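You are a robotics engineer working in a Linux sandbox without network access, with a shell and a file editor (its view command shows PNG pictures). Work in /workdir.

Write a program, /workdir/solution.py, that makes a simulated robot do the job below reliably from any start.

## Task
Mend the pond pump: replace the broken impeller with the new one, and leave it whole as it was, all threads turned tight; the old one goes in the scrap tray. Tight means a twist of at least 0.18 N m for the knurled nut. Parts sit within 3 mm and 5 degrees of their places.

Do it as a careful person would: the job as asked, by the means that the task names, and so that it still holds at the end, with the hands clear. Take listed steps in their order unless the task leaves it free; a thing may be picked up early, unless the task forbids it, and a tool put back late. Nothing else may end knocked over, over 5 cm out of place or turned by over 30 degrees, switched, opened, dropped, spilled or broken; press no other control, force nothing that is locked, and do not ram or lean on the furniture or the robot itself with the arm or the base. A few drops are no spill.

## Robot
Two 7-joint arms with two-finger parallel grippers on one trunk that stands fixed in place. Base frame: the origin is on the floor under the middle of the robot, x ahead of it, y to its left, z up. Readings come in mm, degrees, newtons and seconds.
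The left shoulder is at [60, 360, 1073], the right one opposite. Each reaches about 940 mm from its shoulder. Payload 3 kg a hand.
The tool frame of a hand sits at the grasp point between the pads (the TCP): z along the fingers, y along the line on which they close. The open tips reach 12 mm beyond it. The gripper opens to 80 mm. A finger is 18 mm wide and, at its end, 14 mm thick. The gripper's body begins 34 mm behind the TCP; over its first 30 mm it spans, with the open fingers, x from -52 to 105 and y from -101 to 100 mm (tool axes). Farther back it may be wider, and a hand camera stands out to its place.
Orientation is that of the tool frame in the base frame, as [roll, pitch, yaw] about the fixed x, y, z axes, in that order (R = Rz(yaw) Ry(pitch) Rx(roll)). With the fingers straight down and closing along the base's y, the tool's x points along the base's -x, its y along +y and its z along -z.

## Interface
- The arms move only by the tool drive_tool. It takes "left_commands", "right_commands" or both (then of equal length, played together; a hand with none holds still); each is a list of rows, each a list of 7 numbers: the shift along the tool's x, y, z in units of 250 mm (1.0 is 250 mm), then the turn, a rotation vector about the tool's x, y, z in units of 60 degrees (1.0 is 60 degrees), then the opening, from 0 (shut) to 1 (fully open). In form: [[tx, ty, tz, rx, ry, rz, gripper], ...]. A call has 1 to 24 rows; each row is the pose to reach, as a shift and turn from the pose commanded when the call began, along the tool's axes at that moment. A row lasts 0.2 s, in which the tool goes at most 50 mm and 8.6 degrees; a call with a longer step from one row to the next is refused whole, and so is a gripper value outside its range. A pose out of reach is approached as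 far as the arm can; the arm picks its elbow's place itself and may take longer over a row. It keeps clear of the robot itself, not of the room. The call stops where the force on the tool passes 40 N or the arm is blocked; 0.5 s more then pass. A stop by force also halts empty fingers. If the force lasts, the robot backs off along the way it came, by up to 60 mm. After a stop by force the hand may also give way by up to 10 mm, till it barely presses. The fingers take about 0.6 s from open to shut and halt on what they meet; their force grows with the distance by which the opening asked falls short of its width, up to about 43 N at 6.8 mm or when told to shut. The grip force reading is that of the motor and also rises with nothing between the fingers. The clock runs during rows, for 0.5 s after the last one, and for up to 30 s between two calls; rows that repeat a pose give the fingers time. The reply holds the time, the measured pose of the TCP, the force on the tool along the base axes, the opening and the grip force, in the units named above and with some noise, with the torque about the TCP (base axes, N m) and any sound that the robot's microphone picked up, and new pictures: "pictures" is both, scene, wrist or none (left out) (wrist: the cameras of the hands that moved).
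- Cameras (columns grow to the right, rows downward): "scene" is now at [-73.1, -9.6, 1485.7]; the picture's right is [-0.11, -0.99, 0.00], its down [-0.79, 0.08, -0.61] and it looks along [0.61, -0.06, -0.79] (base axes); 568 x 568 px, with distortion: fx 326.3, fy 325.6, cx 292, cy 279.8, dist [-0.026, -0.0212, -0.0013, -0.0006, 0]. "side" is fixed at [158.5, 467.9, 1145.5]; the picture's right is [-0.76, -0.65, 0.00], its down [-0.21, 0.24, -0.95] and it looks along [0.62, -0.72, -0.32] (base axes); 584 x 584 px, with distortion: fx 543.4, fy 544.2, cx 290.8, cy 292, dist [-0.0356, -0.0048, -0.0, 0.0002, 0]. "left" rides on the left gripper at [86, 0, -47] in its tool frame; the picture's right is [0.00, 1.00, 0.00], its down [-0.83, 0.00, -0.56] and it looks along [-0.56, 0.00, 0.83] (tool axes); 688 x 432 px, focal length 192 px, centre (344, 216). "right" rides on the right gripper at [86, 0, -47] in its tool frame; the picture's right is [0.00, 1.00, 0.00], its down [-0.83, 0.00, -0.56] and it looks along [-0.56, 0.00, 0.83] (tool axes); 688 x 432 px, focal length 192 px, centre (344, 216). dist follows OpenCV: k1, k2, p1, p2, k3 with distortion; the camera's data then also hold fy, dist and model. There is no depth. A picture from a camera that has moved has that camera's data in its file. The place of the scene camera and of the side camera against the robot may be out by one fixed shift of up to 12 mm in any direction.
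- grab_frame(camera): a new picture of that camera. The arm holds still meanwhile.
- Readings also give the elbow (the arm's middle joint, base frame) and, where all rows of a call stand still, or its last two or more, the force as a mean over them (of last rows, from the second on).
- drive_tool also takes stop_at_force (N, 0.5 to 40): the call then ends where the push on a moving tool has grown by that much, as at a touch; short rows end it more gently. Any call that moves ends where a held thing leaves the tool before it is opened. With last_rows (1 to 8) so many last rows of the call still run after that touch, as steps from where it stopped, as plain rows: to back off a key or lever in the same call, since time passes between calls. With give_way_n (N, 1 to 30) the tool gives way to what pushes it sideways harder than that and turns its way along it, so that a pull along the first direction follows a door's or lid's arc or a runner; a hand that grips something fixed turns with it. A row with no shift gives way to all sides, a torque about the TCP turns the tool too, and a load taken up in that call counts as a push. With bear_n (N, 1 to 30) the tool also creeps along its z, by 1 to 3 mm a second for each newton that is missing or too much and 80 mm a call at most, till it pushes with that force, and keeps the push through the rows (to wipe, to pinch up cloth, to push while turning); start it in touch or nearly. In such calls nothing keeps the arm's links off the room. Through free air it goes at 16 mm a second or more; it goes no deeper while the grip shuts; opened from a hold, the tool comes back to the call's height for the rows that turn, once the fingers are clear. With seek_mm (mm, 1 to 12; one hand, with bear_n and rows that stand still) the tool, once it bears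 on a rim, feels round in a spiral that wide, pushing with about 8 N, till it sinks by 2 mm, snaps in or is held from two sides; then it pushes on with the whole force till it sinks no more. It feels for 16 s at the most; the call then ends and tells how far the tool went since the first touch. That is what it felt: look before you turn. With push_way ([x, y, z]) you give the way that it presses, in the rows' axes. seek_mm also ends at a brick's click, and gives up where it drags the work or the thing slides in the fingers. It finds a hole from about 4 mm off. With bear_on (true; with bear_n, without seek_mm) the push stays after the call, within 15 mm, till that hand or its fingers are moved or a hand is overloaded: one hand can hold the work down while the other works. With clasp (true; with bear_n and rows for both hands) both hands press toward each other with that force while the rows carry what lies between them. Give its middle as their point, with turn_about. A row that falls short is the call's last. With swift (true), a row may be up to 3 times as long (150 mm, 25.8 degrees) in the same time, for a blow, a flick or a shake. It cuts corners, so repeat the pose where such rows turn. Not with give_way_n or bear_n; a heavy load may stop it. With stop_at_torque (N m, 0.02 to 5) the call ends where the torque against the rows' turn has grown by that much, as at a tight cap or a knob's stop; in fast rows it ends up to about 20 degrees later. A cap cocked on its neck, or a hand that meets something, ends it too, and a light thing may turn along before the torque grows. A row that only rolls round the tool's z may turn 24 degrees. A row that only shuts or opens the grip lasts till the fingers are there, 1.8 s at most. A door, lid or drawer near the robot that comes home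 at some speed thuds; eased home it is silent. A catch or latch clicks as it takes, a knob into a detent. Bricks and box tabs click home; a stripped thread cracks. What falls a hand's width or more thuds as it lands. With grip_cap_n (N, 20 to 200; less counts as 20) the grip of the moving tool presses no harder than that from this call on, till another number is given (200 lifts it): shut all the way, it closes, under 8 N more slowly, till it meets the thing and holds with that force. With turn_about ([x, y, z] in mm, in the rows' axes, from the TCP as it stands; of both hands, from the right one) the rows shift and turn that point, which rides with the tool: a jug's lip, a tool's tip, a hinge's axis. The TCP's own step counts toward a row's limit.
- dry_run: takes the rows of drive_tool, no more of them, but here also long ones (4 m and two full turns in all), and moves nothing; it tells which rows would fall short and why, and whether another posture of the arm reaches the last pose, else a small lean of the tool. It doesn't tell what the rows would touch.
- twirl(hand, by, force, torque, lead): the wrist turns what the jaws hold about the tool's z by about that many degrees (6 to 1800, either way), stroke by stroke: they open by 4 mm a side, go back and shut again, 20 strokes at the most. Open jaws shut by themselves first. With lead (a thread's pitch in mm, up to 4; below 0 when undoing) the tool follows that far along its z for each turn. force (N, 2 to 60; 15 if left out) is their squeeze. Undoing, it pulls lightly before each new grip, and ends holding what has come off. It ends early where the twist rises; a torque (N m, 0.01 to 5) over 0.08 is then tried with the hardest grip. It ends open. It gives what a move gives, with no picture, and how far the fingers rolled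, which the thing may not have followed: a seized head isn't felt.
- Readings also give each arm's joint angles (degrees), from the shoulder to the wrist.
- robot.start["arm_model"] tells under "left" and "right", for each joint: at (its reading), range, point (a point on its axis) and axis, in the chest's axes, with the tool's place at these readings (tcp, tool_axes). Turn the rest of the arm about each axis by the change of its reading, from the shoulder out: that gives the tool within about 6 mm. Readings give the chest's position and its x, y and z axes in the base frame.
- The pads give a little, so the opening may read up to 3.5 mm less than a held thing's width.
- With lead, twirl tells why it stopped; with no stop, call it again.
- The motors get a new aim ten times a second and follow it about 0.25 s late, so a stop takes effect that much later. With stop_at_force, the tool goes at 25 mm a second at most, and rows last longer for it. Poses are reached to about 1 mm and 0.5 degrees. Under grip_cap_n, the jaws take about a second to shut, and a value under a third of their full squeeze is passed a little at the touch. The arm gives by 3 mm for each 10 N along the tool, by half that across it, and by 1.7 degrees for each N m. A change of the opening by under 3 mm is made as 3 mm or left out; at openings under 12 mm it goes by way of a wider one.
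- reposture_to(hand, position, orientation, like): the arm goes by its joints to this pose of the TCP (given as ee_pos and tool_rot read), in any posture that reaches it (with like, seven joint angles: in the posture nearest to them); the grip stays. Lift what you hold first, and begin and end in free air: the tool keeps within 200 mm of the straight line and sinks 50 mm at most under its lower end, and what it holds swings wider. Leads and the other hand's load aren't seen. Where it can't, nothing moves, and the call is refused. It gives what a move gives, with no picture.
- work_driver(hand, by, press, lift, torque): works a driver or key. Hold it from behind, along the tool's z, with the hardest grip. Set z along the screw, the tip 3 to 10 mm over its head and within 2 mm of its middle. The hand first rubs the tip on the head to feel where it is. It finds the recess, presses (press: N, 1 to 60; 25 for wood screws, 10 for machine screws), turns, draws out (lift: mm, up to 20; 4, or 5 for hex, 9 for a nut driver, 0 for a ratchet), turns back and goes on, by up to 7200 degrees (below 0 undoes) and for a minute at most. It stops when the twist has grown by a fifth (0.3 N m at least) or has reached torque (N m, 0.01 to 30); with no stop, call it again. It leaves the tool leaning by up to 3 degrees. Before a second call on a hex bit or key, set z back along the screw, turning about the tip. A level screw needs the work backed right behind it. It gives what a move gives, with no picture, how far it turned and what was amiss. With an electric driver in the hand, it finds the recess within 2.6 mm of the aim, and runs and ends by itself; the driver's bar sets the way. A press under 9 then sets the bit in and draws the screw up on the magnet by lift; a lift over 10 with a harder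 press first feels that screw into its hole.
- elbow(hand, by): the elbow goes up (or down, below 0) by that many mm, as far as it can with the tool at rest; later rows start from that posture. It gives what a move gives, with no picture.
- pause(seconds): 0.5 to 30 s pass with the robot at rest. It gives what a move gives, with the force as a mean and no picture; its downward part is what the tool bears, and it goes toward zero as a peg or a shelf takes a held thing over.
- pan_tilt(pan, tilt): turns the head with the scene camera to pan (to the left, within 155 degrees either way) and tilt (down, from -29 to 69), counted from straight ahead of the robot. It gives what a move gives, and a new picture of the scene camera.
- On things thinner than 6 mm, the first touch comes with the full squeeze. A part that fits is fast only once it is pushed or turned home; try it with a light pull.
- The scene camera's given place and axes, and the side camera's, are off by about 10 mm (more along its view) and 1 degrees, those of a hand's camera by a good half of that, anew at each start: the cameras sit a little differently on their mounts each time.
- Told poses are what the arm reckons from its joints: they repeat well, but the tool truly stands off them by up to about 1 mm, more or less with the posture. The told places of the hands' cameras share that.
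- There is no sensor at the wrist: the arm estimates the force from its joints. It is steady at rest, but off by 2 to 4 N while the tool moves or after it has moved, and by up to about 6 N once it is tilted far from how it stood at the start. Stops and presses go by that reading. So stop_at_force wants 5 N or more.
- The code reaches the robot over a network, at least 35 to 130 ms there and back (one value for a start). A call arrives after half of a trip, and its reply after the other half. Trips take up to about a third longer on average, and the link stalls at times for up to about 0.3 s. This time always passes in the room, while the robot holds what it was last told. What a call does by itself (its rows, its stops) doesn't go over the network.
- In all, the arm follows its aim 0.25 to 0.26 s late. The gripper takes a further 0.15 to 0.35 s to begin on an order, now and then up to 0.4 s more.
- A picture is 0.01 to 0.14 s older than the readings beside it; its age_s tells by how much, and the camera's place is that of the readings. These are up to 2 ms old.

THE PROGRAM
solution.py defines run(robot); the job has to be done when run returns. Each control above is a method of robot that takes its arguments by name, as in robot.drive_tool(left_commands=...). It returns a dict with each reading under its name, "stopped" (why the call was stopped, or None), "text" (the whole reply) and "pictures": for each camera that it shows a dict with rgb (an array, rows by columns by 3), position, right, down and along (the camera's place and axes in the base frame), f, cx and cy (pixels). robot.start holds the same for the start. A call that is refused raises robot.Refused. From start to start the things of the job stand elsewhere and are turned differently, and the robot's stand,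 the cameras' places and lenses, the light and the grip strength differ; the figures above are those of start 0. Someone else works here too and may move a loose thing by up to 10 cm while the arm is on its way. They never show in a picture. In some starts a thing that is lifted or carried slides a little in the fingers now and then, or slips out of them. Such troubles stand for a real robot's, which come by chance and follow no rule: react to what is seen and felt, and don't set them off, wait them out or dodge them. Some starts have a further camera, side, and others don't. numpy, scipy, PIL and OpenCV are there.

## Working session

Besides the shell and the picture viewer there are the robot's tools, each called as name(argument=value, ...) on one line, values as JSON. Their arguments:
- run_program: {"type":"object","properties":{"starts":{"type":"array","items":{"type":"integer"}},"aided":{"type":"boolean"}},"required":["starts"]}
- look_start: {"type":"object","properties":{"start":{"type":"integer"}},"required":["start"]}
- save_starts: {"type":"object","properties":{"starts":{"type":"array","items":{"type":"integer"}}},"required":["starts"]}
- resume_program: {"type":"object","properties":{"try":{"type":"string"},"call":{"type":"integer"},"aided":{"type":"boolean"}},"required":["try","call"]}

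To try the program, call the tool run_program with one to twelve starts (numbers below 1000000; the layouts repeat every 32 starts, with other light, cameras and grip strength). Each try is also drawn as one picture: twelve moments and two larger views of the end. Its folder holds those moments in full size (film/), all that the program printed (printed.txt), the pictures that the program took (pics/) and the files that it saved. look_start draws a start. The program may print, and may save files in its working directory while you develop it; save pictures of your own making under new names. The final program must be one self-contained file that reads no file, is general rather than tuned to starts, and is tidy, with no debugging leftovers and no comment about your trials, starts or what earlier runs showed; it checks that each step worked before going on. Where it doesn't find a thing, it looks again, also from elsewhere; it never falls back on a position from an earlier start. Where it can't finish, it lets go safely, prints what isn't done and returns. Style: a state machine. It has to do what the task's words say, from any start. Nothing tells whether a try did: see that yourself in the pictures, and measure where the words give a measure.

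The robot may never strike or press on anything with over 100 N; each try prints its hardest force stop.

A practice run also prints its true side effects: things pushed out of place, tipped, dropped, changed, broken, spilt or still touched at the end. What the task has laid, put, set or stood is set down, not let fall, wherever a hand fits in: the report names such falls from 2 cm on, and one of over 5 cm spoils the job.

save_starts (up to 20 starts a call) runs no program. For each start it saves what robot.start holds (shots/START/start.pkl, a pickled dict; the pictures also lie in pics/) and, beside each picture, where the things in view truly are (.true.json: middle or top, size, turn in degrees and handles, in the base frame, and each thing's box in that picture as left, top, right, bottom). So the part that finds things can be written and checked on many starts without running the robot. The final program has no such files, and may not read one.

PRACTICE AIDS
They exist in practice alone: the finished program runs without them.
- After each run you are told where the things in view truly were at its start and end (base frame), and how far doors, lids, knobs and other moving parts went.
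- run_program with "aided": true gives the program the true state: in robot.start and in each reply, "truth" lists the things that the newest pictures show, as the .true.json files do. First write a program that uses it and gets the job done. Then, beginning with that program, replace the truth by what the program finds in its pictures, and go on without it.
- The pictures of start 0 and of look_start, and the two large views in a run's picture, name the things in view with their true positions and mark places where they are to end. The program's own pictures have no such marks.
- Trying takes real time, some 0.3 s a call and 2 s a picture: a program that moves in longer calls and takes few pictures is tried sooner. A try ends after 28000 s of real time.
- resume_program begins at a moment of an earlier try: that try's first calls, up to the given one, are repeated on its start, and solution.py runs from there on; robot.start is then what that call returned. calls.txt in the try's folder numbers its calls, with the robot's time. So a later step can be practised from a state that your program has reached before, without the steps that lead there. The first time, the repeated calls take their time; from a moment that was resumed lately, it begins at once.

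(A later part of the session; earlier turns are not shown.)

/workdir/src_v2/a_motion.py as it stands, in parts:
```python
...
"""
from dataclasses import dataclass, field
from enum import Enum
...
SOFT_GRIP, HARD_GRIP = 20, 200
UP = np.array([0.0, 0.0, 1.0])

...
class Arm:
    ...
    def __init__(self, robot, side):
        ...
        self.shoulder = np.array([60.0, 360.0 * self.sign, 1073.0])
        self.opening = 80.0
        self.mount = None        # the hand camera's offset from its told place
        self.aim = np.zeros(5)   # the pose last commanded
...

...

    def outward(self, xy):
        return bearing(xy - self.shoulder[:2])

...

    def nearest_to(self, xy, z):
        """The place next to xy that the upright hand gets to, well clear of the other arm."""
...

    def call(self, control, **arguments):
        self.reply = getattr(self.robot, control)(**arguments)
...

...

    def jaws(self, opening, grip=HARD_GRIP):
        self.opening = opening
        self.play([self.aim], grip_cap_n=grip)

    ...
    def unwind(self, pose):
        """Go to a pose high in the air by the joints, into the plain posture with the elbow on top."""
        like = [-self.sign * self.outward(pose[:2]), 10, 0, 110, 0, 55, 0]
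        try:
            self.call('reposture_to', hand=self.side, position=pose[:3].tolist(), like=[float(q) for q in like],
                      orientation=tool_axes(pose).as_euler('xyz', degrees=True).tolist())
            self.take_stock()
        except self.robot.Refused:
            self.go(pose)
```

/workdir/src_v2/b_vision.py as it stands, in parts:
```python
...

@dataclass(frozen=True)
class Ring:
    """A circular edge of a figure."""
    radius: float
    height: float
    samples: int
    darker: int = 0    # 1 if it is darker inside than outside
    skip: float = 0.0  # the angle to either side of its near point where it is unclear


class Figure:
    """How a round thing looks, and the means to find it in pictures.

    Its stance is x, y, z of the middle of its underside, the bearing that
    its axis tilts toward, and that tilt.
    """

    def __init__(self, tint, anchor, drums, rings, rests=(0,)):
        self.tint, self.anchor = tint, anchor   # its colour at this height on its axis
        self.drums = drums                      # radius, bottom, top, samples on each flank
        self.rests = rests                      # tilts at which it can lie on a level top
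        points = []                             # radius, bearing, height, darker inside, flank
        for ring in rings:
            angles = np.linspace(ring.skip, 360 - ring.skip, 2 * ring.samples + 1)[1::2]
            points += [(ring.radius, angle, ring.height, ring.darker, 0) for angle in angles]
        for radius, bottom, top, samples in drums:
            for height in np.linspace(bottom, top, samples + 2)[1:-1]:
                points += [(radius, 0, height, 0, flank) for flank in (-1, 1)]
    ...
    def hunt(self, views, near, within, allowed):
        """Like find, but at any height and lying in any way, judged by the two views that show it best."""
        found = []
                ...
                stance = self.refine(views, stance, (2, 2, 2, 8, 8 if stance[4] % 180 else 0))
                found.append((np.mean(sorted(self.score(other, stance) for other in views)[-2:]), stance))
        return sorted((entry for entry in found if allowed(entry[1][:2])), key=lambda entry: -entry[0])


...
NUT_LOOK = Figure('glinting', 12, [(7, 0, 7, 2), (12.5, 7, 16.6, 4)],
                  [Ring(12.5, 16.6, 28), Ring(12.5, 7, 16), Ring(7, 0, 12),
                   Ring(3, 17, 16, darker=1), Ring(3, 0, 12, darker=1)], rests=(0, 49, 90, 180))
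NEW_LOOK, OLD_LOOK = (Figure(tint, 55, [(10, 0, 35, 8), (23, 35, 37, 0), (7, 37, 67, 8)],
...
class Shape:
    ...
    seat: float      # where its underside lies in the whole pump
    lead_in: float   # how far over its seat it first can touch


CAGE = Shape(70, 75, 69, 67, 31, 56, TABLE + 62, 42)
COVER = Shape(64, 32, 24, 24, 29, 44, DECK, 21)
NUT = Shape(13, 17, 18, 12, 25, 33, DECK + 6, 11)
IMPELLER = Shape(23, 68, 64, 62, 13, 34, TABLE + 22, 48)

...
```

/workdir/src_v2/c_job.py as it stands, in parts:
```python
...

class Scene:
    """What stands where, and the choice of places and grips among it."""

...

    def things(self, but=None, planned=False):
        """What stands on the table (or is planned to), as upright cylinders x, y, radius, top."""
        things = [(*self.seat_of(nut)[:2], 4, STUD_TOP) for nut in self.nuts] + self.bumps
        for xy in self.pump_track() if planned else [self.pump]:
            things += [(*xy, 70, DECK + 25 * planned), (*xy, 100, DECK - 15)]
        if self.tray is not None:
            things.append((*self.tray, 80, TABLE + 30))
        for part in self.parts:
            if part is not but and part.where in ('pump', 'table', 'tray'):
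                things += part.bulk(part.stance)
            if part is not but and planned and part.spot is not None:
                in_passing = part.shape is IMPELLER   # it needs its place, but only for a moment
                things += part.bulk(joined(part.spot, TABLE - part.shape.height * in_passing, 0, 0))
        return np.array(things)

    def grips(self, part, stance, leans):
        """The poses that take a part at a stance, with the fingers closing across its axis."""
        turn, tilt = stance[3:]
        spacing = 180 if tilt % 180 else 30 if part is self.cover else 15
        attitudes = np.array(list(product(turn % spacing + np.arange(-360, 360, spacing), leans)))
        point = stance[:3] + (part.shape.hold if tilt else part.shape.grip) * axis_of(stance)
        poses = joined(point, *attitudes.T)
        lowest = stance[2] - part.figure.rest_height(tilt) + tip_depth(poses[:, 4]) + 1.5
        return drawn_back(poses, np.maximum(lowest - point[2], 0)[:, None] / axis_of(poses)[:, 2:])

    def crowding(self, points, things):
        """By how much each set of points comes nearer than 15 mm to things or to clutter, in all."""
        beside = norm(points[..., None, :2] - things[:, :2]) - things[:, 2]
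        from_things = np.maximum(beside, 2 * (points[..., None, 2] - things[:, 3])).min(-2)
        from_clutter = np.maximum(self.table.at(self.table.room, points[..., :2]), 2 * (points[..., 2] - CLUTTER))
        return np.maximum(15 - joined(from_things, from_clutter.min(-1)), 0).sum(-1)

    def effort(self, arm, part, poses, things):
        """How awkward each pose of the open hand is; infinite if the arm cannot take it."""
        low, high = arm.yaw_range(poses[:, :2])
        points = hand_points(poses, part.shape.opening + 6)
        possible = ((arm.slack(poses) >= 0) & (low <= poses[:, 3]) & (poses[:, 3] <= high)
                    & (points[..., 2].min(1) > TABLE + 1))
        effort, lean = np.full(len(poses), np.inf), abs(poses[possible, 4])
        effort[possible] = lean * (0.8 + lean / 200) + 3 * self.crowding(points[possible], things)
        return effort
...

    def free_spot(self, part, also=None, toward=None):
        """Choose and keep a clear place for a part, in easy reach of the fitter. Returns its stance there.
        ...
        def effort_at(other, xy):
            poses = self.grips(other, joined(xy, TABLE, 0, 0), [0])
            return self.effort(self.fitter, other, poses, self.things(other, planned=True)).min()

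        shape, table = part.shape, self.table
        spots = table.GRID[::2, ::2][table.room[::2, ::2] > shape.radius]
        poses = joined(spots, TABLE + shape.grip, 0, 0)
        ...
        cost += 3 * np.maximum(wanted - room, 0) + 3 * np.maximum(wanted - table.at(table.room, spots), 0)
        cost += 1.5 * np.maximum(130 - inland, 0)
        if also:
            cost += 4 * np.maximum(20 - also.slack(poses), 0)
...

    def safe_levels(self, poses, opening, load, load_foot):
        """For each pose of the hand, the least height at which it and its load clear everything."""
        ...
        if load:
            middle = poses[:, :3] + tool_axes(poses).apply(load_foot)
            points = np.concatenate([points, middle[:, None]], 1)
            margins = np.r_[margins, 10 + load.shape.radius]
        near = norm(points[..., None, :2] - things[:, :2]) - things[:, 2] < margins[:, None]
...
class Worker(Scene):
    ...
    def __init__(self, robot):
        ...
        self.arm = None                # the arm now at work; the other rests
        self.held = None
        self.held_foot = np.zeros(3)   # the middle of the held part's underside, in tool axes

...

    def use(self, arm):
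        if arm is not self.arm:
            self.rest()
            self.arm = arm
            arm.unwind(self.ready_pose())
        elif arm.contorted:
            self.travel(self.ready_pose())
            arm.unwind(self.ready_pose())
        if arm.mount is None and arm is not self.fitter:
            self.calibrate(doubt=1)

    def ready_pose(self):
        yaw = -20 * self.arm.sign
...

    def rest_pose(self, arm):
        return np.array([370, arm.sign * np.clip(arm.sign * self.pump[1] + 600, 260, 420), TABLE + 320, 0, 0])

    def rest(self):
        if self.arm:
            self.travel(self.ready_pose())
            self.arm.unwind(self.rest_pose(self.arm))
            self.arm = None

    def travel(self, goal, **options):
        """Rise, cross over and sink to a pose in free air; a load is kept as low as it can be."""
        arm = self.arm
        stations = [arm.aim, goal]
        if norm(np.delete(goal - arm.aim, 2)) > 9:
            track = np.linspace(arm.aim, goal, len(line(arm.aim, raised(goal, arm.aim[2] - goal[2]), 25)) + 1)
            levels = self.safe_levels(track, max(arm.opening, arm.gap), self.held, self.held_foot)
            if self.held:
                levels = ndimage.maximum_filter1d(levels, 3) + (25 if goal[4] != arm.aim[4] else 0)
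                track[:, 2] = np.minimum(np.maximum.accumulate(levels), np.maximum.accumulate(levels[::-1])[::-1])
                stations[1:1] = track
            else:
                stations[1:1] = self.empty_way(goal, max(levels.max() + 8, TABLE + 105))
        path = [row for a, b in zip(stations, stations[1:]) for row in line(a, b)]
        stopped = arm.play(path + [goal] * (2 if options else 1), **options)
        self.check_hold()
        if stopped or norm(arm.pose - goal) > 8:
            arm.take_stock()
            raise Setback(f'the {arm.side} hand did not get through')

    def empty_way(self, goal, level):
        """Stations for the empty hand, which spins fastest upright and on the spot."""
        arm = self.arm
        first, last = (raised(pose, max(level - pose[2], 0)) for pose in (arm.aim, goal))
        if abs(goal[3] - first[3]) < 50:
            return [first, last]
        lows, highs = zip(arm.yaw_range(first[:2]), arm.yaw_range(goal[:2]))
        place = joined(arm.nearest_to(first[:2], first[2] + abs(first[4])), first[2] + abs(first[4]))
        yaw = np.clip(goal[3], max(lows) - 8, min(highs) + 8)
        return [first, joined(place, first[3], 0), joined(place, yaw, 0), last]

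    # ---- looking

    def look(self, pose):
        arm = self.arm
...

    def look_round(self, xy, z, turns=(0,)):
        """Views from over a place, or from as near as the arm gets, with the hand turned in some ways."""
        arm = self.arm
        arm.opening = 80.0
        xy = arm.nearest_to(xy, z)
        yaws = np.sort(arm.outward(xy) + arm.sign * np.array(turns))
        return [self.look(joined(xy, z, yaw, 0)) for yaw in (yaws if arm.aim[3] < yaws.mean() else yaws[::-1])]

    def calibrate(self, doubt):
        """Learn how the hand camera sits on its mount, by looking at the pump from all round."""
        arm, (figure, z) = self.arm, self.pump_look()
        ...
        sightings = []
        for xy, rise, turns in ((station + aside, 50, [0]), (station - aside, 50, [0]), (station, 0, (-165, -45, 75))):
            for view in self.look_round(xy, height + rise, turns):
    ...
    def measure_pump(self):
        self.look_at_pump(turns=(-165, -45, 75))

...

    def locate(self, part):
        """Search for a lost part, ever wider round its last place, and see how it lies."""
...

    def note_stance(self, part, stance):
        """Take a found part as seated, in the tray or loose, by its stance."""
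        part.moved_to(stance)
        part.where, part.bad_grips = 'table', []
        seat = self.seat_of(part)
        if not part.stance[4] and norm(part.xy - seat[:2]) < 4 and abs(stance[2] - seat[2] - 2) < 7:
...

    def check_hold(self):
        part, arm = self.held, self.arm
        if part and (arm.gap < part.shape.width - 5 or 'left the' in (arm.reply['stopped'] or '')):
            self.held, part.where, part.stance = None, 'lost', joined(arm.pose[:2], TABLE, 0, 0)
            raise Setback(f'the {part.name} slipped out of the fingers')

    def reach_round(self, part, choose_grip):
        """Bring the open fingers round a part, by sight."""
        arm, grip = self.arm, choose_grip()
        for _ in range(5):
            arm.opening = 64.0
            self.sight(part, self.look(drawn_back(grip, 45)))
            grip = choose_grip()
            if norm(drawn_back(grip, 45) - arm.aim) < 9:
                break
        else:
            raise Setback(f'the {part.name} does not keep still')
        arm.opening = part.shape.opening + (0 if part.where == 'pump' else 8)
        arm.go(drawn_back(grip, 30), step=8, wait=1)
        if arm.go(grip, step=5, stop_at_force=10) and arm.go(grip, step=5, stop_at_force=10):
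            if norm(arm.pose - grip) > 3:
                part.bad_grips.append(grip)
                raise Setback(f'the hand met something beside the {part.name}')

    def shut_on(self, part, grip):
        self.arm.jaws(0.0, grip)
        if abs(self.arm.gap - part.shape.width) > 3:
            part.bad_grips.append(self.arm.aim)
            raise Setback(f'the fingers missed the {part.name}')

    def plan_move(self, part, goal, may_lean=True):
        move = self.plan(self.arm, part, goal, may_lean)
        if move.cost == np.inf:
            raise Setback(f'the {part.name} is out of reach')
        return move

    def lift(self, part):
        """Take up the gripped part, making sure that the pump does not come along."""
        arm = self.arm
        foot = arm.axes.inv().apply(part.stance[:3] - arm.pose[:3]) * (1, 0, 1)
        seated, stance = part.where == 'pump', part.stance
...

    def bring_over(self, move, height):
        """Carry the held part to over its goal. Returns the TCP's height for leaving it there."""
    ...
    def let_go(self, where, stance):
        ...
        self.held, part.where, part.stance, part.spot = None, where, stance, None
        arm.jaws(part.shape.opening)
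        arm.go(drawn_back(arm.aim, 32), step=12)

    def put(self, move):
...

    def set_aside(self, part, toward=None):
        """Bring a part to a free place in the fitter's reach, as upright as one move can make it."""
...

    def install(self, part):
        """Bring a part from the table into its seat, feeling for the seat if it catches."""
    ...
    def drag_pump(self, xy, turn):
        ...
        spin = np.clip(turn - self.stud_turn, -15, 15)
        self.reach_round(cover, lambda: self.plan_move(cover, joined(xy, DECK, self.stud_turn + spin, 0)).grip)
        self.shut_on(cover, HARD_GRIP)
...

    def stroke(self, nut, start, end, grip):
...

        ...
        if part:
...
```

```bash
cd /workdir && python3 - <<'EOF'
from ed import *
f='src/c_job.py'
between(f,"@dataclass\nclass Move:","class Scene:",'''@dataclass
class Move:
    """One way to take a part from where it is to another place."""
    cost: float
    arm: Arm = None
    grip: np.ndarray = None     # the hand's pose for taking it
    opening: float = None
    rough: bool = False         # a lying part is pinched anyhow, just to shift it
    leave: np.ndarray = None    # the hand's pose for leaving it
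    stance: np.ndarray = None   # the part's stance then

    def __lt__(self, other):
        return self.cost < other.cost


def hand_points(poses, opening):
    """Points on the gripper's fingers, body, camera and wrist at each pose."""
    half, across = opening / 2, np.linspace(-101, 101, 11)
    finger = [(half, FINGER_TIP), (half + 14, FINGER_TIP), (half + 20, -4), (half + 35, -18)]
    fingers = [(x, side * y, z) for x in (-9, 9) for side in (-1, 1) for y, z in finger]
    body = [*product(np.linspace(-52, 32, 5), across, [-34]), *product([-52], across[::2], (-70, -105))]
    camera = [*product((70, 88, 105), (-30, 0, 30), [-34]), *product([105], (-30, 30), [-70])]
    wrist = product((-55, 55), (-45, 0, 45), (-150, -200))
    return poses[:, None, :3] + np.array([*fingers, *body, *camera, *wrist]) @ tool_axes(poses).inv().as_matrix()


''')
between(f,"    def things(self, but=None","    def free_spot(",'''    def things(self, but=None, planned=False):
        """What stands on the table (or is planned to), as upright cylinders.

        Each is x, y, radius, top, and whether it is solid or only has something somewhere in it.
        """
        solid = [(*self.seat_of(nut)[:2], 4, STUD_TOP) for nut in self.nuts]
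        vague = self.bumps + ([] if self.tray is None else [(*self.tray, 80, CLUTTER)])
        for xy in self.pump_track() if planned else [self.pump]:
            solid += [(*xy, 70, DECK - 7), (*xy, 65, DECK + 25 * planned)]
            vague += [(*xy, 100, DECK - 15)]
        for part in self.parts:
            if part is not but and part.where in ('pump', 'table', 'tray'):
                solid += part.bulk(part.stance)
            if part is not but and planned and part.spot is not None:
                in_passing = part.shape is IMPELLER   # it needs its place, but only for a moment
                solid += part.bulk(joined(part.spot, TABLE - part.shape.height * in_passing, 0, 0))
        return np.vstack([joined(solid, 1), joined(vague, 0)])

    def effort(self, arm, poses, opening, things):
        """How awkward each pose of the open hand is; infinite if the hand cannot get there."""
        low, high = arm.yaw_range(poses[:, :2])
        wound, lean = abs(poses[:, 3] - (low + high) / 2), abs(poses[:, 4])
        effort = lean * (0.8 + lean / 200) + 0.15 * np.maximum(wound - 90, 0)
        points = hand_points(poses, opening)
        possible = (arm.slack(poses) >= 0) & (wound <= (high - low) / 2) & (points[..., 2].min(1) > TABLE + 0.5)
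        effort[~possible] = np.inf
        points = points[possible]
        beside = norm(points[..., None, :2] - things[:, :2]) - things[:, 2]
        gaps = np.maximum(beside, 2 * (points[..., None, 2] - things[:, 3])).min(1)
        from_clutter = np.maximum(self.table.at(self.table.room, points[..., :2]), 2 * (points[..., 2] - CLUTTER))
        effort[possible] += 3 * np.clip(18 - joined(gaps, from_clutter.min(1)), 0, 30).sum(1)
        effort[possible] += np.where((gaps * things[:, 4] < 0).any(1), np.inf, 0)
        return effort

    def grips(self, part, stance, leans, rough=False):
        """The poses that take a part at a stance; unless rough, the fingers close across its axis."""
        shape, (turn, tilt) = part.shape, stance[3:]
        aligned = tilt % 180 and not rough
        spacing = 180 if aligned else 30 if part is self.cover else 15
        attitudes = np.array(list(product(turn % spacing + np.arange(-360, 360, spacing), leans)))
        point = stance[:3] + (shape.height / 2 if rough else shape.hold if tilt else shape.grip) * axis_of(stance)
        poses = joined(point, *attitudes.T)
        lowest = stance[2] - part.figure.rest_height(tilt) + tip_depth(poses[:, 4]) + 1
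        if aligned:
            return drawn_back(poses, np.maximum(lowest - point[2], 0)[:, None] / axis_of(poses)[:, 2:])
        poses[:, 2] = lowest if rough else np.maximum(point[2], lowest)
        return poses

    def plan(self, arm, part, goal, may_lean=True):
        """The handiest move of a part to a stance, or to as upright a stance there as can be had."""
        shape, tilt, moves = part.shape, part.stance[4], []
        leans = np.arange(-48, 61, 4) if tilt else np.arange(0, 43 if may_lean else 1, 6)
        for rough in (False, True) if tilt and shape.span else (False,):
            grips, opening = self.grips(part, part.stance, leans, rough), shape.span if rough else shape.opening
            costs = self.effort(arm, grips, opening, self.things(part)) + 0.03 * abs(grips[:, 3] - arm.aim[3])
            costs += 100 * rough + sum(np.maximum(120 - 2 * norm(grips - bad), 0) for bad in part.bad_grips)
            moves += [Move(cost, arm, grip, opening, rough) for cost, grip in zip(costs, grips)]
        best = Move(np.inf)
        for move in sorted(moves):
            if move < best:
                best = min(best, self.plan_leave(part, move, goal, best.cost))
        return best

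    def plan_leave(self, part, move, goal, limit=np.inf):
        """Complete a move, whose grip is chosen, in the handiest way that costs less than a limit."""
        grip, (turn, tilt) = move.grip, part.stance[3:]
        spins, tilts = np.arange(-180, 181, 30), np.arange(0, max(tilt - 25, 1), 4)
        if part is self.cover and goal[2] == DECK:
            spins = wrap(goal[3] - turn, 120) + (np.zeros(1) if part.where == 'pump' else np.arange(-240, 241, 120))
        if move.rough or part is self.old:
            tilts = [tilt]
        spin, left = np.array(list(product(spins, tilts))).T
        side = np.sign(grip[4] - 10 if tilt == 180 else cos_sin(grip[3] - turn)[0])
        stances = joined(goal[:2], goal[2] + part.figure.rest_height(left),
                         spin + np.where(left < tilt, grip[3] + 90 * (1 - side), turn), left)
        stances[:, :2] -= part.shape.height / 2 * axis_of(stances)[:, :2]
        leaves = joined(np.zeros(3), grip[3] + spin, grip[4] - side * (tilt - left))
        foot = tool_axes(grip).inv().apply(part.stance[:3] - grip[:3])
        leaves[:, :3] = stances[:, :3] - tool_axes(leaves).apply(foot)
        costs = move.cost + (0.15 if part.shape.span else 0.4) * abs(spin) + 4 * left
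        costs[(costs >= limit) | (leaves[:, 4] < -48) | (leaves[:, 4] > 60)] = np.inf
        worthy = costs < np.inf
        if worthy.any():
            costs[worthy] += self.effort(move.arm, leaves[worthy], move.opening, self.things(part))
        k = costs.argmin()
        return replace(move, cost=costs[k], leave=leaves[k], stance=stances[k])

''')
sub(f,"return self.effort(self.fitter, other, poses, self.things(other, planned=True)).min()","return self.effort(self.fitter, poses, other.shape.opening, self.things(other, planned=True)).min()")
sub(f,"        cost += 1.5 * np.maximum(130 - inland, 0)\n","        cost += 1.5 * np.maximum(130 - inland, 0) + 1.5 * np.maximum(60 - self.fitter.slack(poses), 0)\n")
sub(f,"spots = table.GRID[::2, ::2][table.room[::2, ::2] > shape.radius]","spots = table.GRID[::2, ::2][table.room[::2, ::2] > max(shape.radius, 30)]")
sub(f,'''        self.held = None
        self.held_foot''','''        self.held = self.move = None   # the part in the hand, and the move that it is on
        self.held_foot''')
between(f,"    def rest_pose(self, arm):","    def empty_way",'''    def rest(self):
        if self.arm:
            self.travel(self.arm.ready)
            self.arm.unwind(self.arm.resting)
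            self.arm = None

    def travel(self, goal, picture=False):
        """Rise, cross over and sink to a pose, at the end by feel where it is tight.

        A load is kept as low as it can be.
        """
        def levels_along(poses):
            return self.safe_levels(poses, max(arm.opening, arm.gap), self.held, self.held_foot)

        arm = self.arm
        shortfall = levels_along(goal[None])[0] - goal[2]
        tight = shortfall > 3
        above = raised(goal, shortfall * tight)
        stations = [arm.aim, above]
        if norm(np.delete(goal - arm.aim, 2)) > 9:
            steps = len(line(arm.aim, raised(goal, arm.aim[2] - goal[2]), 25))
            track = arm.drawn_in(np.linspace(arm.aim, goal, steps + 1))
            levels = levels_along(track)
            if self.held:
                levels = ndimage.maximum_filter1d(levels, 3) + (25 if abs(goal[4] - arm.aim[4]) > 2 else 0)
                track[:, 2] = np.minimum(np.maximum.accumulate(levels), np.maximum.accumulate(levels[::-1])[::-1])
                stations[1:1] = track
            else:
                stations[1:1] = self.empty_way(goal, max(levels.max() + 8, TABLE + 105))
        path = [arm.drawn_in(row) for a, b in zip(stations, stations[1:]) for row in line(a, b)]
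        if tight:
            stopped = arm.play(path + [above]) or arm.creep(goal) or arm.play([goal] * 2, picture)
        else:
            stopped = arm.play(path + [goal] * (1 + picture), picture)
        self.check_hold()
        if stopped or norm(arm.pose - goal) > 8:
            arm.take_stock()
            raise Setback(f'the {arm.side} hand did not get through')

''')
between(f,"    def use(self, arm):","        if arm.mount is None and",'''    def use(self, arm):
        if arm is not self.arm:
            self.rest()
            self.arm = arm
            arm.unwind(arm.ready)
        elif arm.contorted:
            self.travel(arm.ready)
            arm.unwind(arm.ready)
''')
between(f,"    def ready_pose(self):","    def rest(self):","")
between(f,"    def look_round(self","    def calibrate(",'''    def look_round(self, xy, z, turns=(0,)):
        """Views from over a place, or from as near as the arm gets, with the hand turned in some ways."""
        arm = self.arm
        arm.opening = 80.0
        xy = arm.nearest_to(xy, z)
        poses = joined(xy, z, np.sort(arm.outward(xy) + arm.sign * np.array(turns)), 0)
        poses[:, 2] = max(z, *self.safe_levels(poses, arm.opening) + 6)
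        return [self.look(pose) for pose in (poses if arm.aim[3] < poses[:, 3].mean() else poses[::-1])]

''')
sub(f,"def safe_levels(self, poses, opening, load, load_foot):","def safe_levels(self, poses, opening, load=None, load_foot=None):")
sub(f,'''            middle = poses[:, :3] + tool_axes(poses).apply(load_foot)
            points = np.concatenate([points, middle[:, None]], 1)
''','''            underside = poses[:, :3] + tool_axes(poses).apply(load_foot) - (load.stance[2] - load.floor) * UP
            points = np.concatenate([points, underside[:, None]], 1)
''')
between(f,"    def locate(self, part):","    def note_stance",'''    def scan(self, part, xy, z, within, turns):
        """Look round from over a place. Returns the stances that the part might have near it, with their scores."""
        def allowed(at):
            twins = [p.xy for p in self.parts if p.figure is part.figure and p.where != 'lost']
            return np.all([self.table.at(self.table.inland, at) > 0] + [norm(at - twin) > 15 for twin in twins], 0)

        there = joined(xy, DECK, 0, 0)
        self.use(max(self.arms, key=lambda arm: min(arm.slack(there), 0) + 110 * (arm is self.arm)))
        views = self.look_round(xy, z - 0.4 * min(self.arm.slack(there), 0), turns)
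        return part.figure.hunt(views, xy, within, allowed)

    def examine(self, part, stance):
        """Look closely from all round at what may be a lost part. Returns whether it is that."""
        top = max(cylinder[3] for cylinder in part.bulk(stance))
        found = self.scan(part, part.figure.middle(stance)[:2], top + 65, 60, ALL_ROUND)
        if found and found[0][0] > self.SURE:
            self.note_stance(part, found[0][1])
        return part.where != 'lost'

    def locate(self, part):
        """Search for a lost part, ever wider round its last place."""
        things, examined = self.things(), []
        ground = things[norm(things[:, :2] - part.xy) < things[:, 2] + 70, 3].max(initial=TABLE)
        ring = [part.xy + distance * heading(angle) for distance in (200, 400) for angle in (90, 270, 180, 0)]
        places = [(part.xy, min(ground + part.shape.height, TABLE + 125) + 75, 180), (part.xy, TABLE + 240, 400)]
        places += [(xy, TABLE + 200, 300) for xy in ring if self.table.at(self.table.inland, xy) > 100]
        for place in places:
            for score, stance in self.scan(part, *place, (-50, 50))[:4]:
                xy = part.figure.middle(stance)[:2]
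                if score > self.LIKELY and all(norm(xy - other) > 25 for other in examined):
                    examined.append(xy)
                    if self.examine(part, stance):
                        return
        raise Setback(f'the {part.name} is not to be found')

''')
between(f,"    def check_hold(self):","    def bring_over(",'''    def check_hold(self):
        part, arm = self.held, self.arm
        if part and (arm.gap < 0.45 * part.shape.width or 'left the' in (arm.reply['stopped'] or '')):
            self.held, part.where, part.stance = None, 'lost', joined(arm.pose[:2], TABLE, 0, 0)
            raise Setback(f'the {part.name} slipped out of the fingers')

    def reach_round(self, part, choose_move):
        """Bring the open fingers round a part, by sight. Returns the move that this begins."""
        arm, move = self.arm, choose_move()
        for _ in range(5):
            arm.opening = move.opening
            part.bad_grips.append(move.grip)   # till the hand has got there
            view = self.look(drawn_back(move.grip, 45))
            part.bad_grips.pop()
            self.sight(part, view)
            move = choose_move()
            if norm(drawn_back(move.grip, 45) - arm.aim) < 9 and move.opening == arm.opening:
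                break
        else:
            raise Setback(f'the {part.name} does not keep still')
        arm.go(drawn_back(move.grip, 32), step=8, wait=1)
        if arm.creep(move.grip) and norm(arm.pose - move.grip) > 3:
            part.bad_grips.append(move.grip)
            raise Setback(f'the hand met something beside the {part.name}')
        return move

    def shut_on(self, part, squeeze, rough=False):
        arm, width = self.arm, part.shape.width
        arm.jaws(0.0, squeeze)
        if arm.gap < 0.45 * width if rough else abs(arm.gap - width) > 3:
            part.bad_grips.append(arm.aim)
            part.where = 'lost' if part.where == 'table' else part.where
            raise Setback(f'the fingers missed the {part.name}')

    def plan_move(self, part, goal, may_lean=True):
        move = self.plan(self.arm, part, goal, may_lean)
        if move.cost == np.inf:
            raise Setback(f'the {part.name} is out of reach')
        return move

    def lift(self, part, move):
        """Take up the gripped part, making sure that the pump does not come along."""
        arm, seated = self.arm, part.where == 'pump'
        self.held_foot = arm.axes.inv().apply(part.stance[:3] - arm.pose[:3]) * (1, move.rough, 1)
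        self.held, self.move, part.where, part.bad_grips = part, move, 'hand', []
        if seated:
            first = min(part.shape.lead_in, 20)
            arm.rise(first, step=8, wait=1)
            self.check_hold()
            if arm.push < -12:
                arm.rise(-first, step=4)
                self.let_go('pump', part.stance)
                raise Setback(f'the {part.name} sticks')
            arm.rise(part.shape.lead_in - first, step=14)
            self.check_hold()

    def pick(self, part, goal, may_lean=True):
        """Take a part in a grip that suits its goal. Returns the move."""
        move = self.reach_round(part, lambda: self.plan_move(part, goal, may_lean))
        gently = move.rough or part.shape is NUT and not part.stance[4]
        self.shut_on(part, SOFT_GRIP if gently else HARD_GRIP, move.rough)
        self.lift(part, move)
        return move

''')
sub(f,'''        arm.jaws(part.shape.opening)
        arm.go(drawn_back(arm.aim, 32), step=12)
''','''        arm.jaws(self.move.opening)
        arm.go(drawn_back(arm.aim, 32), step=12)
''')
between(f,"    def set_aside(self","    def install(",'''    def set_aside(self, part):
        """Bring a part to a free place in the fitter's reach, as upright as one move can make it."""
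        def cost_with(arm):
            return self.plan(arm, part, self.free_spot(part, arm)).cost + 20 * (arm is not self.fitter)

        self.use(min(self.arms, key=cost_with))
        self.put(self.pick(part, self.free_spot(part, self.arm)))
        part.where = 'lost'
        if not self.examine(part, part.stance):
            self.locate(part)

''')
sub(f,"self.stud_turn + spin, 0)).grip)","self.stud_turn + spin, 0)))")
sub(f,"self.reach_round(nut, lambda: joined(nut.xy, nut.stance[2] + NUT.grip, yaw, 0))","self.reach_round(nut, lambda: Move(0, self.arm, joined(nut.xy, nut.stance[2] + NUT.grip, yaw, 0), NUT.opening))")
sub(f,"def stroke(self, nut, start, end, grip):","def stroke(self, nut, start, end, squeeze):")
sub(f,"self.shut_on(nut, grip)","self.shut_on(nut, squeeze)")
between(f,"            grip = raised(arm.aim, 0)","        elif arm and arm.aim[2]",'''            move = self.plan_leave(part, replace(self.move, cost=0), self.free_spot(part, arm))
            if move.cost == np.inf:
                raise Setback(f'the {part.name} cannot be set down')
            self.put(move)
''')
sub(f,"self.lift(nut)\n","self.lift(nut, move)\n")
sub(f,"        part.where, part.bad_grips = 'table', []\n","        part.where = 'table'\n")
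sub(f,"arm.unwind(np.array([410, 260 * arm.sign, TABLE + 320, 0, -24]))","arm.unwind(arm.ahead(383, 7, TABLE + 370, lean=-18))")
sub(f,"arm.unwind(self.rest_pose(arm))","arm.unwind(arm.resting)")
sub(f,"(station, 0, (-165, -45, 75))","(station, 0, ALL_ROUND)")
sub(f,"self.look_at_pump(turns=(-165, -45, 75))","self.look_at_pump(ALL_ROUND)")
a='src/a_motion.py'
sub(a,"from dataclasses import dataclass, field","from dataclasses import dataclass, field, replace")
sub(a,"UP = np.array","ALL_ROUND = (-165, -45, 75)   # turns of the hand for looking at a thing from three sides\nUP = np.array")
sub(a,"        self.opening = 80.0\n","        self.ready, self.resting = self.ahead(570, 20, TABLE + 250), self.ahead(320, 3, TABLE + 320)\n        self.opening = 80.0\n")
sub(a,"    def outward(self, xy):",'''    def ahead(self, distance, inward, z, lean=0.0):
        """A pose in the plane of the arm, which is turned inward by some angle."""
        yaw = -inward * self.sign
        return joined(self.shoulder[:2] + distance * heading(yaw), z, yaw, lean)

    def outward(self, xy):''')
between(a,"    def nearest_to(self","    def call(",'''    def drawn_in(self, pose, slack=-5.0):
        """A pose, shifted toward the shoulder if that is needed to leave the arm some slack."""
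        for _ in range(3):
            lack = np.minimum(self.slack(pose) - slack, 0)
            pose = pose + lack[..., None] * joined(heading(self.outward(pose[..., :2])), 0, 0, 0)
        return pose

    def nearest_to(self, xy, z):
        """The place next to xy that the upright hand gets to, well clear of the other arm."""
        xy = np.array([max(xy[0], 450), self.sign * max(self.sign * xy[1], -300)])
        return self.drawn_in(joined(xy, z, 0, 0), 0)[:2]

''')
sub(a,"    def jaws(self, opening, grip=HARD_GRIP):",'''    def creep(self, goal):
        """Go slowly to a pose, stopping at a touch that a second try feels too."""
        return self.go(goal, step=5, stop_at_force=10) and self.go(goal, step=5, stop_at_force=10)

    def jaws(self, opening, squeeze=HARD_GRIP):''')
sub(a,"grip_cap_n=grip)","grip_cap_n=squeeze)")
between(a,"        try:\n            self.call('reposture_to'","            self.go(pose)",'''        try:
            stopped = self.call('reposture_to', hand=self.side, position=pose[:3].tolist(), like=like,
                                orientation=tool_axes(pose).as_euler('xyz', degrees=True).tolist())
            self.take_stock()
        except self.robot.Refused:
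''')
sub(a,"            self.go(pose)\n","            stopped = self.go(pose)\n        if stopped:\n            raise Setback(f'the {self.side} arm is blocked')\n")
sub(a,"like = [-self.sign * self.outward(pose[:2]), 10, 0, 110, 0, 55, 0]","like = [float(-self.sign * self.outward(pose[:2])), 10.0, 0.0, 110.0, 0.0, 55.0, 0.0]")
b='src/b_vision.py'
sub(b,"    lead_in: float   # how far over its seat it first can touch\n","    lead_in: float   # how far over its seat it first can touch\n    span: float = 0  # finger gap that takes it in however it lies, if there is one\n")
sub(b,"CAGE = Shape(70, 75, 69, 67,","CAGE = Shape(70, 75, 71, 68,")
sub(b,"DECK + 6, 11)","DECK + 6, 11, 37)")
sub(b,"TABLE + 22, 48)","TABLE + 22, 48, 80)")
sub(b,"Ring(12.5, 7, 16), Ring(7, 0, 12),","Ring(12.5, 7, 16), Ring(7, 0, 12), Ring(7, 7, 12),")
sub(b,"rests=(0, 49, 90, 180))","rests=(0, 47, 90, 180))")
sub(b,'''                found.append((np.mean(sorted(self.score(other, stance) for other in views)[-2:]), stance))
''','''                scores = sorted(self.score(other, stance) for other in views)
                found.append((np.mean(scores + scores[1:]), stance))
''')
sub(b,"Like find, but at any height and lying in any way, judged by the two views that show it best.","Like find, but at any height and lying in any way; the view that shows it worst counts half.")
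EOF
python3 fake.py "range(32)" 0 | cut -c1-200 | uniq | grep -v " OK " 
```

```text
      hand hits cover @nuts_off.unscrew.reach_round_nut.reach_round.creep
      hand hits cover @nuts_off.unscrew.stroke
      hand hits cover @nuts_off.unscrew.stroke.jaws
      hand hits cover @nuts_on.screw_down.stroke.jaws
      hand hits cover @nuts_on.screw_down.stroke
      hand hits cover @nuts_on.screw_down.final_twist
      hand hits cover @nuts_on.screw_down.final_twist.twist_after_step
      hand hits cover @nuts_on.screw_down.jaws
      hand hits cover @nuts_on.screw_down.final_twist.jaws
      hand hits cover @nuts_off.unscrew.stroke
      hand hits cover @nuts_off.unscrew.stroke.jaws
      hand hits cover @nuts_on.screw_down.stroke
      hand hits cover @nuts_on.screw_down.final_twist
      hand hits cover @nuts_on.screw_down.final_twist.twist_after_step
      hand hits cover @nuts_on.screw_down.final_twist.jaws
      hand hits cover @nuts_off.unscrew.stroke.jaws
      hand hits cover @nuts_off.unscrew.stroke
      hand hits cover @nuts_off.unscrew.reach_round_nut.reach_round.creep
      hand hits cover @nuts_on.screw_down.stroke
      hand hits cover @nuts_on.screw_down.final_twist.jaws
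      hand hits cover @nuts_on.screw_down.final_twist
      hand hits cover @nuts_on.screw_down.final_twist.twist_after_step
      hand hits cover @nuts_on.screw_down.stroke.jaws
      hand hits cover @nuts_on.screw_down.jaws
      hand hits cover @nuts_off.unscrew.stroke
      hand hits cover @nuts_off.unscrew.reach_round_nut.reach_round.creep
      hand hits cover @nuts_on.screw_down.stroke
      hand hits cover @nuts_on.screw_down.final_twist
      hand hits cover @nuts_on.screw_down.stroke.jaws
      hand hits cover @nuts_on.screw_down.final_twist.twist_after_step
      hand hits cover @nuts_on.screw_down.jaws
      hand hits cover @nuts_off.unscrew.stroke.jaws
      hand hits cover @nuts_off.unscrew.stroke
      hand hits cover @nuts_off.unscrew.reach_round_nut.reach_round.creep
      hand hits cover @nuts_on.screw_down.stroke
      hand hits cover @nuts_on.screw_down.final_twist.jaws
      hand hits cover @nuts_on.screw_down.stroke.jaws
      hand hits cover @nuts_on.screw_down.final_twist
      hand hits cover @nuts_on.screw_down.final_twist.twist_after_step
      hand hits cover @nuts_off.unscrew.stroke
      hand hits cover @nuts_off.unscrew.reach_round_nut.reach_round.creep
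      hand hits cover @nuts_on.screw_down.stroke
      hand hits cover @nuts_on.screw_down.stroke.jaws
      hand hits cover @nuts_on.screw_down.final_twist
      hand hits cover @nuts_on.screw_down.final_twist.twist_after_step
      hand hits cover @nuts_on.screw_down.jaws
      hand hits cover @nuts_off.unscrew.reach_round_nut.reach_round.creep
      hand hits cover @nuts_off.unscrew.stroke
      hand hits cover @nuts_off.unscrew.stroke.jaws
      hand hits cover @nuts_on.screw_down.stroke.jaws
      hand hits cover @nuts_on.screw_down.stroke
      hand hits cover @nuts_on.screw_down.final_twist
      hand hits cover @nuts_on.screw_down.final_twist.twist_after_step
      hand hits cover @nuts_on.screw_down.final_twist.jaws
      hand hits cover @nuts_off.unscrew.stroke
      hand hits cover @nuts_off.unscrew.stroke.jaws
      hand hits cover @nuts_on.screw_down.stroke
      hand hits cover @nuts_on.screw_down.final_twist
      hand hits cover @nuts_on.screw_down.final_twist.twist_after_step
      hand hits cover @nuts_off.unscrew.stroke
      hand hits cover @nuts_off.unscrew.reach_round_nut.reach_round.creep
      hand hits cover @nuts_on.screw_down.stroke
      hand hits cover @nuts_on.screw_down.final_twist
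      hand hits cover @nuts_on.screw_down.stroke.jaws
      hand hits cover @nuts_on.screw_down.final_twist.twist_after_step
      hand hits cover @nuts_on.screw_down.jaws
      hand hits cover @nuts_off.unscrew.stroke
      hand hits cover @nuts_on.screw_down.stroke
      hand hits cover @nuts_on.screw_down.final_twist
      hand hits cover @nuts_on.screw_down.jaws
      hand hits cover @nuts_on.screw_down.final_twist.twist_after_step
      hand hits cover @nuts_off.unscrew.stroke
      hand hits cover @nuts_off.unscrew.stroke.jaws
      hand hits cover @nuts_on.screw_down.final_twist
      hand hits cover @nuts_on.screw_down.jaws
      hand hits cover @nuts_on.screw_down.stroke
      hand hits cover @nuts_on.screw_down.final_twist.jaws
      hand hits cover @nuts_on.screw_down.final_twist.twist_after_step
      hand hits cover @nuts_off.unscrew.stroke
      hand hits cover @nuts_on.screw_down.stroke
      hand hits cover @nuts_on.screw_down.final_twist
      hand hits cover @nuts_on.screw_down.jaws
      hand hits cover @nuts_on.screw_down.stroke.jaws
      hand hits cover @nuts_on.screw_down.final_twist.twist_after_step
      hand hits cover @nuts_off.unscrew.stroke
      hand hits cover @nuts_off.unscrew.stroke.jaws
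      hand hits cover @nuts_on.screw_down.stroke
      hand hits cover @nuts_on.screw_down.final_twist
      hand hits cover @nuts_on.screw_down.final_twist.twist_after_step
      hand hits cover @nuts_on.screw_down.final_twist.jaws
      hand hits cover @nuts_off.unscrew.reach_round_nut.reach_round.creep
      hand hits cover @nuts_off.unscrew.stroke
      hand hits cover @nuts_off.unscrew.stroke.jaws
      hand hits cover @nuts_on.screw_down.stroke
      hand hits cover @nuts_on.screw_down.final_twist
      hand hits cover @nuts_on.screw_down.final_twist.twist_after_step
      hand hits cover @nuts_on.screw_down.final_twist.jaws
      hand hits cover @nuts_off.unscrew.stroke.jaws
      hand hits cover @nuts_off.unscrew.stroke
      hand hits cover @nuts_off.unscrew.reach_round_nut.reach_round.creep
      hand hits cover @nuts_on.screw_down.stroke
      hand hits cover @nuts_on.screw_down.final_twist.jaws
      hand hits cover @nuts_on.screw_down.stroke.jaws
      hand hits cover @nuts_on.screw_down.final_twist
      hand hits cover @nuts_on.screw_down.final_twist.twist_after_step
      hand hits cover @nuts_off.unscrew.stroke
      hand hits cover @nuts_off.unscrew.stroke.jaws
      hand hits cover @nuts_on.screw_down.stroke
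      hand hits cover @nuts_on.screw_down.final_twist
      hand hits cover @nuts_on.screw_down.final_twist.twist_after_step
      hand hits cover @nuts_on.screw_down.final_twist.jaws
      hand hits cover @nuts_off.unscrew.reach_round_nut.reach_round.creep
      hand hits cover @nuts_off.unscrew.stroke
      hand hits cover @nuts_on.screw_down.stroke.jaws
      hand hits cover @nuts_on.screw_down.stroke
      hand hits cover @nuts_on.screw_down.final_twist
      hand hits cover @nuts_on.screw_down.final_twist.twist_after_step
      hand hits cover @nuts_on.screw_down.jaws
      hand hits cover @nuts_off.unscrew.stroke
      hand hits cover @nuts_off.unscrew.stroke.jaws
      hand hits cover @nuts_on.screw_down.stroke
      hand hits cover @nuts_on.screw_down.final_twist
      hand hits cover @nuts_on.screw_down.final_twist.twist_after_step
      hand hits cover @nuts_on.screw_down.final_twist.jaws
      hand hits cover @nuts_off.unscrew.reach_round_nut.reach_round.creep
      hand hits cover @nuts_off.unscrew.stroke
      hand hits cover @nuts_on.screw_down.stroke.jaws
      hand hits cover @nuts_on.screw_down.stroke
      hand hits cover @nuts_on.screw_down.final_twist
      hand hits cover @nuts_on.screw_down.final_twist.twist_after_step
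      hand hits cover @nuts_on.screw_down.jaws
      hand hits cover @nuts_off.unscrew.stroke
      hand hits cover @nuts_off.unscrew.reach_round_nut.reach_round.creep
      hand hits cover @nuts_on.screw_down.stroke
      hand hits cover @nuts_on.screw_down.final_twist
      hand hits cover @nuts_on.screw_down.stroke.jaws
      hand hits cover @nuts_on.screw_down.final_twist.twist_after_step
      hand hits cover @nuts_on.screw_down.jaws
      hand hits cover @nuts_off.unscrew.stroke
      hand hits cover @nuts_off.unscrew.reach_round_nut.reach_round.creep
      hand hits cover @nuts_on.screw_down.stroke
      hand hits cover @nuts_on.screw_down.stroke.jaws
      hand hits cover @nuts_on.screw_down.final_twist
      hand hits cover @nuts_on.screw_down.final_twist.twist_after_step
      hand hits cover @nuts_on.screw_down.jaws
      hand hits cover @nuts_off.unscrew.stroke
      hand hits cover @nuts_off.unscrew.stroke.jaws
      hand hits board @new_in.install.set_aside.pick.reach_round.creep
      hand hits board @new_in.install.set_aside.pick.shut_on.jaws
      hand hits cover @nuts_on.screw_down.stroke
      hand hits cover @nuts_on.screw_down.final_twist
      hand hits cover @nuts_on.screw_down.final_twist.twist_after_step
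      hand hits cover @nuts_on.screw_down.final_twist.jaws
      hand hits cover @nuts_off.unscrew.reach_round_nut.reach_round.creep
      hand hits cover @nuts_off.unscrew.stroke
      hand hits cover @nuts_off.unscrew.stroke.jaws
      hand hits cover @nuts_on.screw_down.stroke.jaws
      hand hits cover @nuts_on.screw_down.stroke
      hand hits cover @nuts_on.screw_down.final_twist
      hand hits cover @nuts_on.screw_down.final_twist.twist_after_step
      hand hits cover @nuts_on.screw_down.jaws
      hand hits cover @nuts_on.screw_down.final_twist.jaws
      hand hits cover @nuts_off.unscrew.stroke
      hand hits cover @nuts_off.unscrew.stroke.jaws
      hand hits cover @nuts_on.screw_down.stroke
      hand hits cover @nuts_on.screw_down.final_twist
      hand hits cover @nuts_on.screw_down.final_twist.twist_after_step
      hand hits cover @nuts_on.screw_down.final_twist.jaws
      hand hits cover @nuts_off.unscrew.stroke
      hand hits cover @nuts_off.unscrew.reach_round_nut.reach_round.creep
      hand hits cover @nuts_on.screw_down.stroke
      hand hits cover @nuts_on.screw_down.final_twist
      hand hits cover @nuts_on.screw_down.stroke.jaws
      hand hits cover @nuts_on.screw_down.final_twist.twist_after_step
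      hand hits cover @nuts_off.unscrew.stroke.jaws
      hand hits cover @nuts_off.unscrew.stroke
      hand hits cover @nuts_on.screw_down.final_twist
      hand hits cover @nuts_on.screw_down.jaws
      hand hits cover @nuts_on.screw_down.stroke
      hand hits cover @nuts_on.screw_down.final_twist.jaws
      hand hits cover @nuts_on.screw_down.final_twist.twist_after_step
      hand hits cover @nuts_off.unscrew.stroke
      hand hits cover @nuts_off.unscrew.stroke.jaws
      hand hits cover @nuts_on.screw_down.final_twist
      hand hits cover @nuts_on.screw_down.jaws
      hand hits cover @nuts_on.screw_down.stroke
      hand hits cover @nuts_on.screw_down.final_twist.jaws
      hand hits cover @nuts_on.screw_down.final_twist.twist_after_step
      hand hits cover @nuts_off.unscrew.stroke
      hand hits cover @nuts_off.unscrew.stroke.jaws
      hand hits cover @nuts_on.screw_down.stroke
      hand hits cover @nuts_on.screw_down.final_twist
      hand hits cover @nuts_on.screw_down.final_twist.twist_after_step
      hand hits cover @nuts_on.screw_down.final_twist.jaws
      hand hits cover @nuts_off.unscrew.stroke
      hand hits cover @nuts_on.screw_down.final_twist
      hand hits cover @nuts_on.screw_down.jaws
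      hand hits cover @nuts_on.screw_down.stroke
      hand hits cover @nuts_on.screw_down.final_twist.twist_after_step
      hand hits cover @nuts_off.unscrew.stroke
      hand hits cover @nuts_on.screw_down.stroke
      hand hits cover @nuts_on.screw_down.final_twist
      hand hits cover @nuts_on.screw_down.final_twist.twist_after_step
      hand hits cover @nuts_off.unscrew.stroke
      hand hits cover @nuts_off.unscrew.reach_round_nut.reach_round.creep
      hand hits cover @nuts_on.screw_down.stroke
      hand hits cover @nuts_on.screw_down.stroke.jaws
      hand hits cover @nuts_on.screw_down.final_twist
      hand hits cover @nuts_on.screw_down.final_twist.twist_after_step
      hand hits cover @nuts_on.screw_down.jaws
      hand hits cover @nuts_off.unscrew.stroke
      hand hits cover @nuts_off.unscrew.stroke.jaws
      hand hits cover @nuts_on.screw_down.stroke
      hand hits cover @nuts_on.screw_down.final_twist
      hand hits cover @nuts_on.screw_down.final_twist.twist_after_step
      hand hits cover @nuts_on.screw_down.jaws
      hand hits cover @nuts_on.screw_down.final_twist.jaws
```

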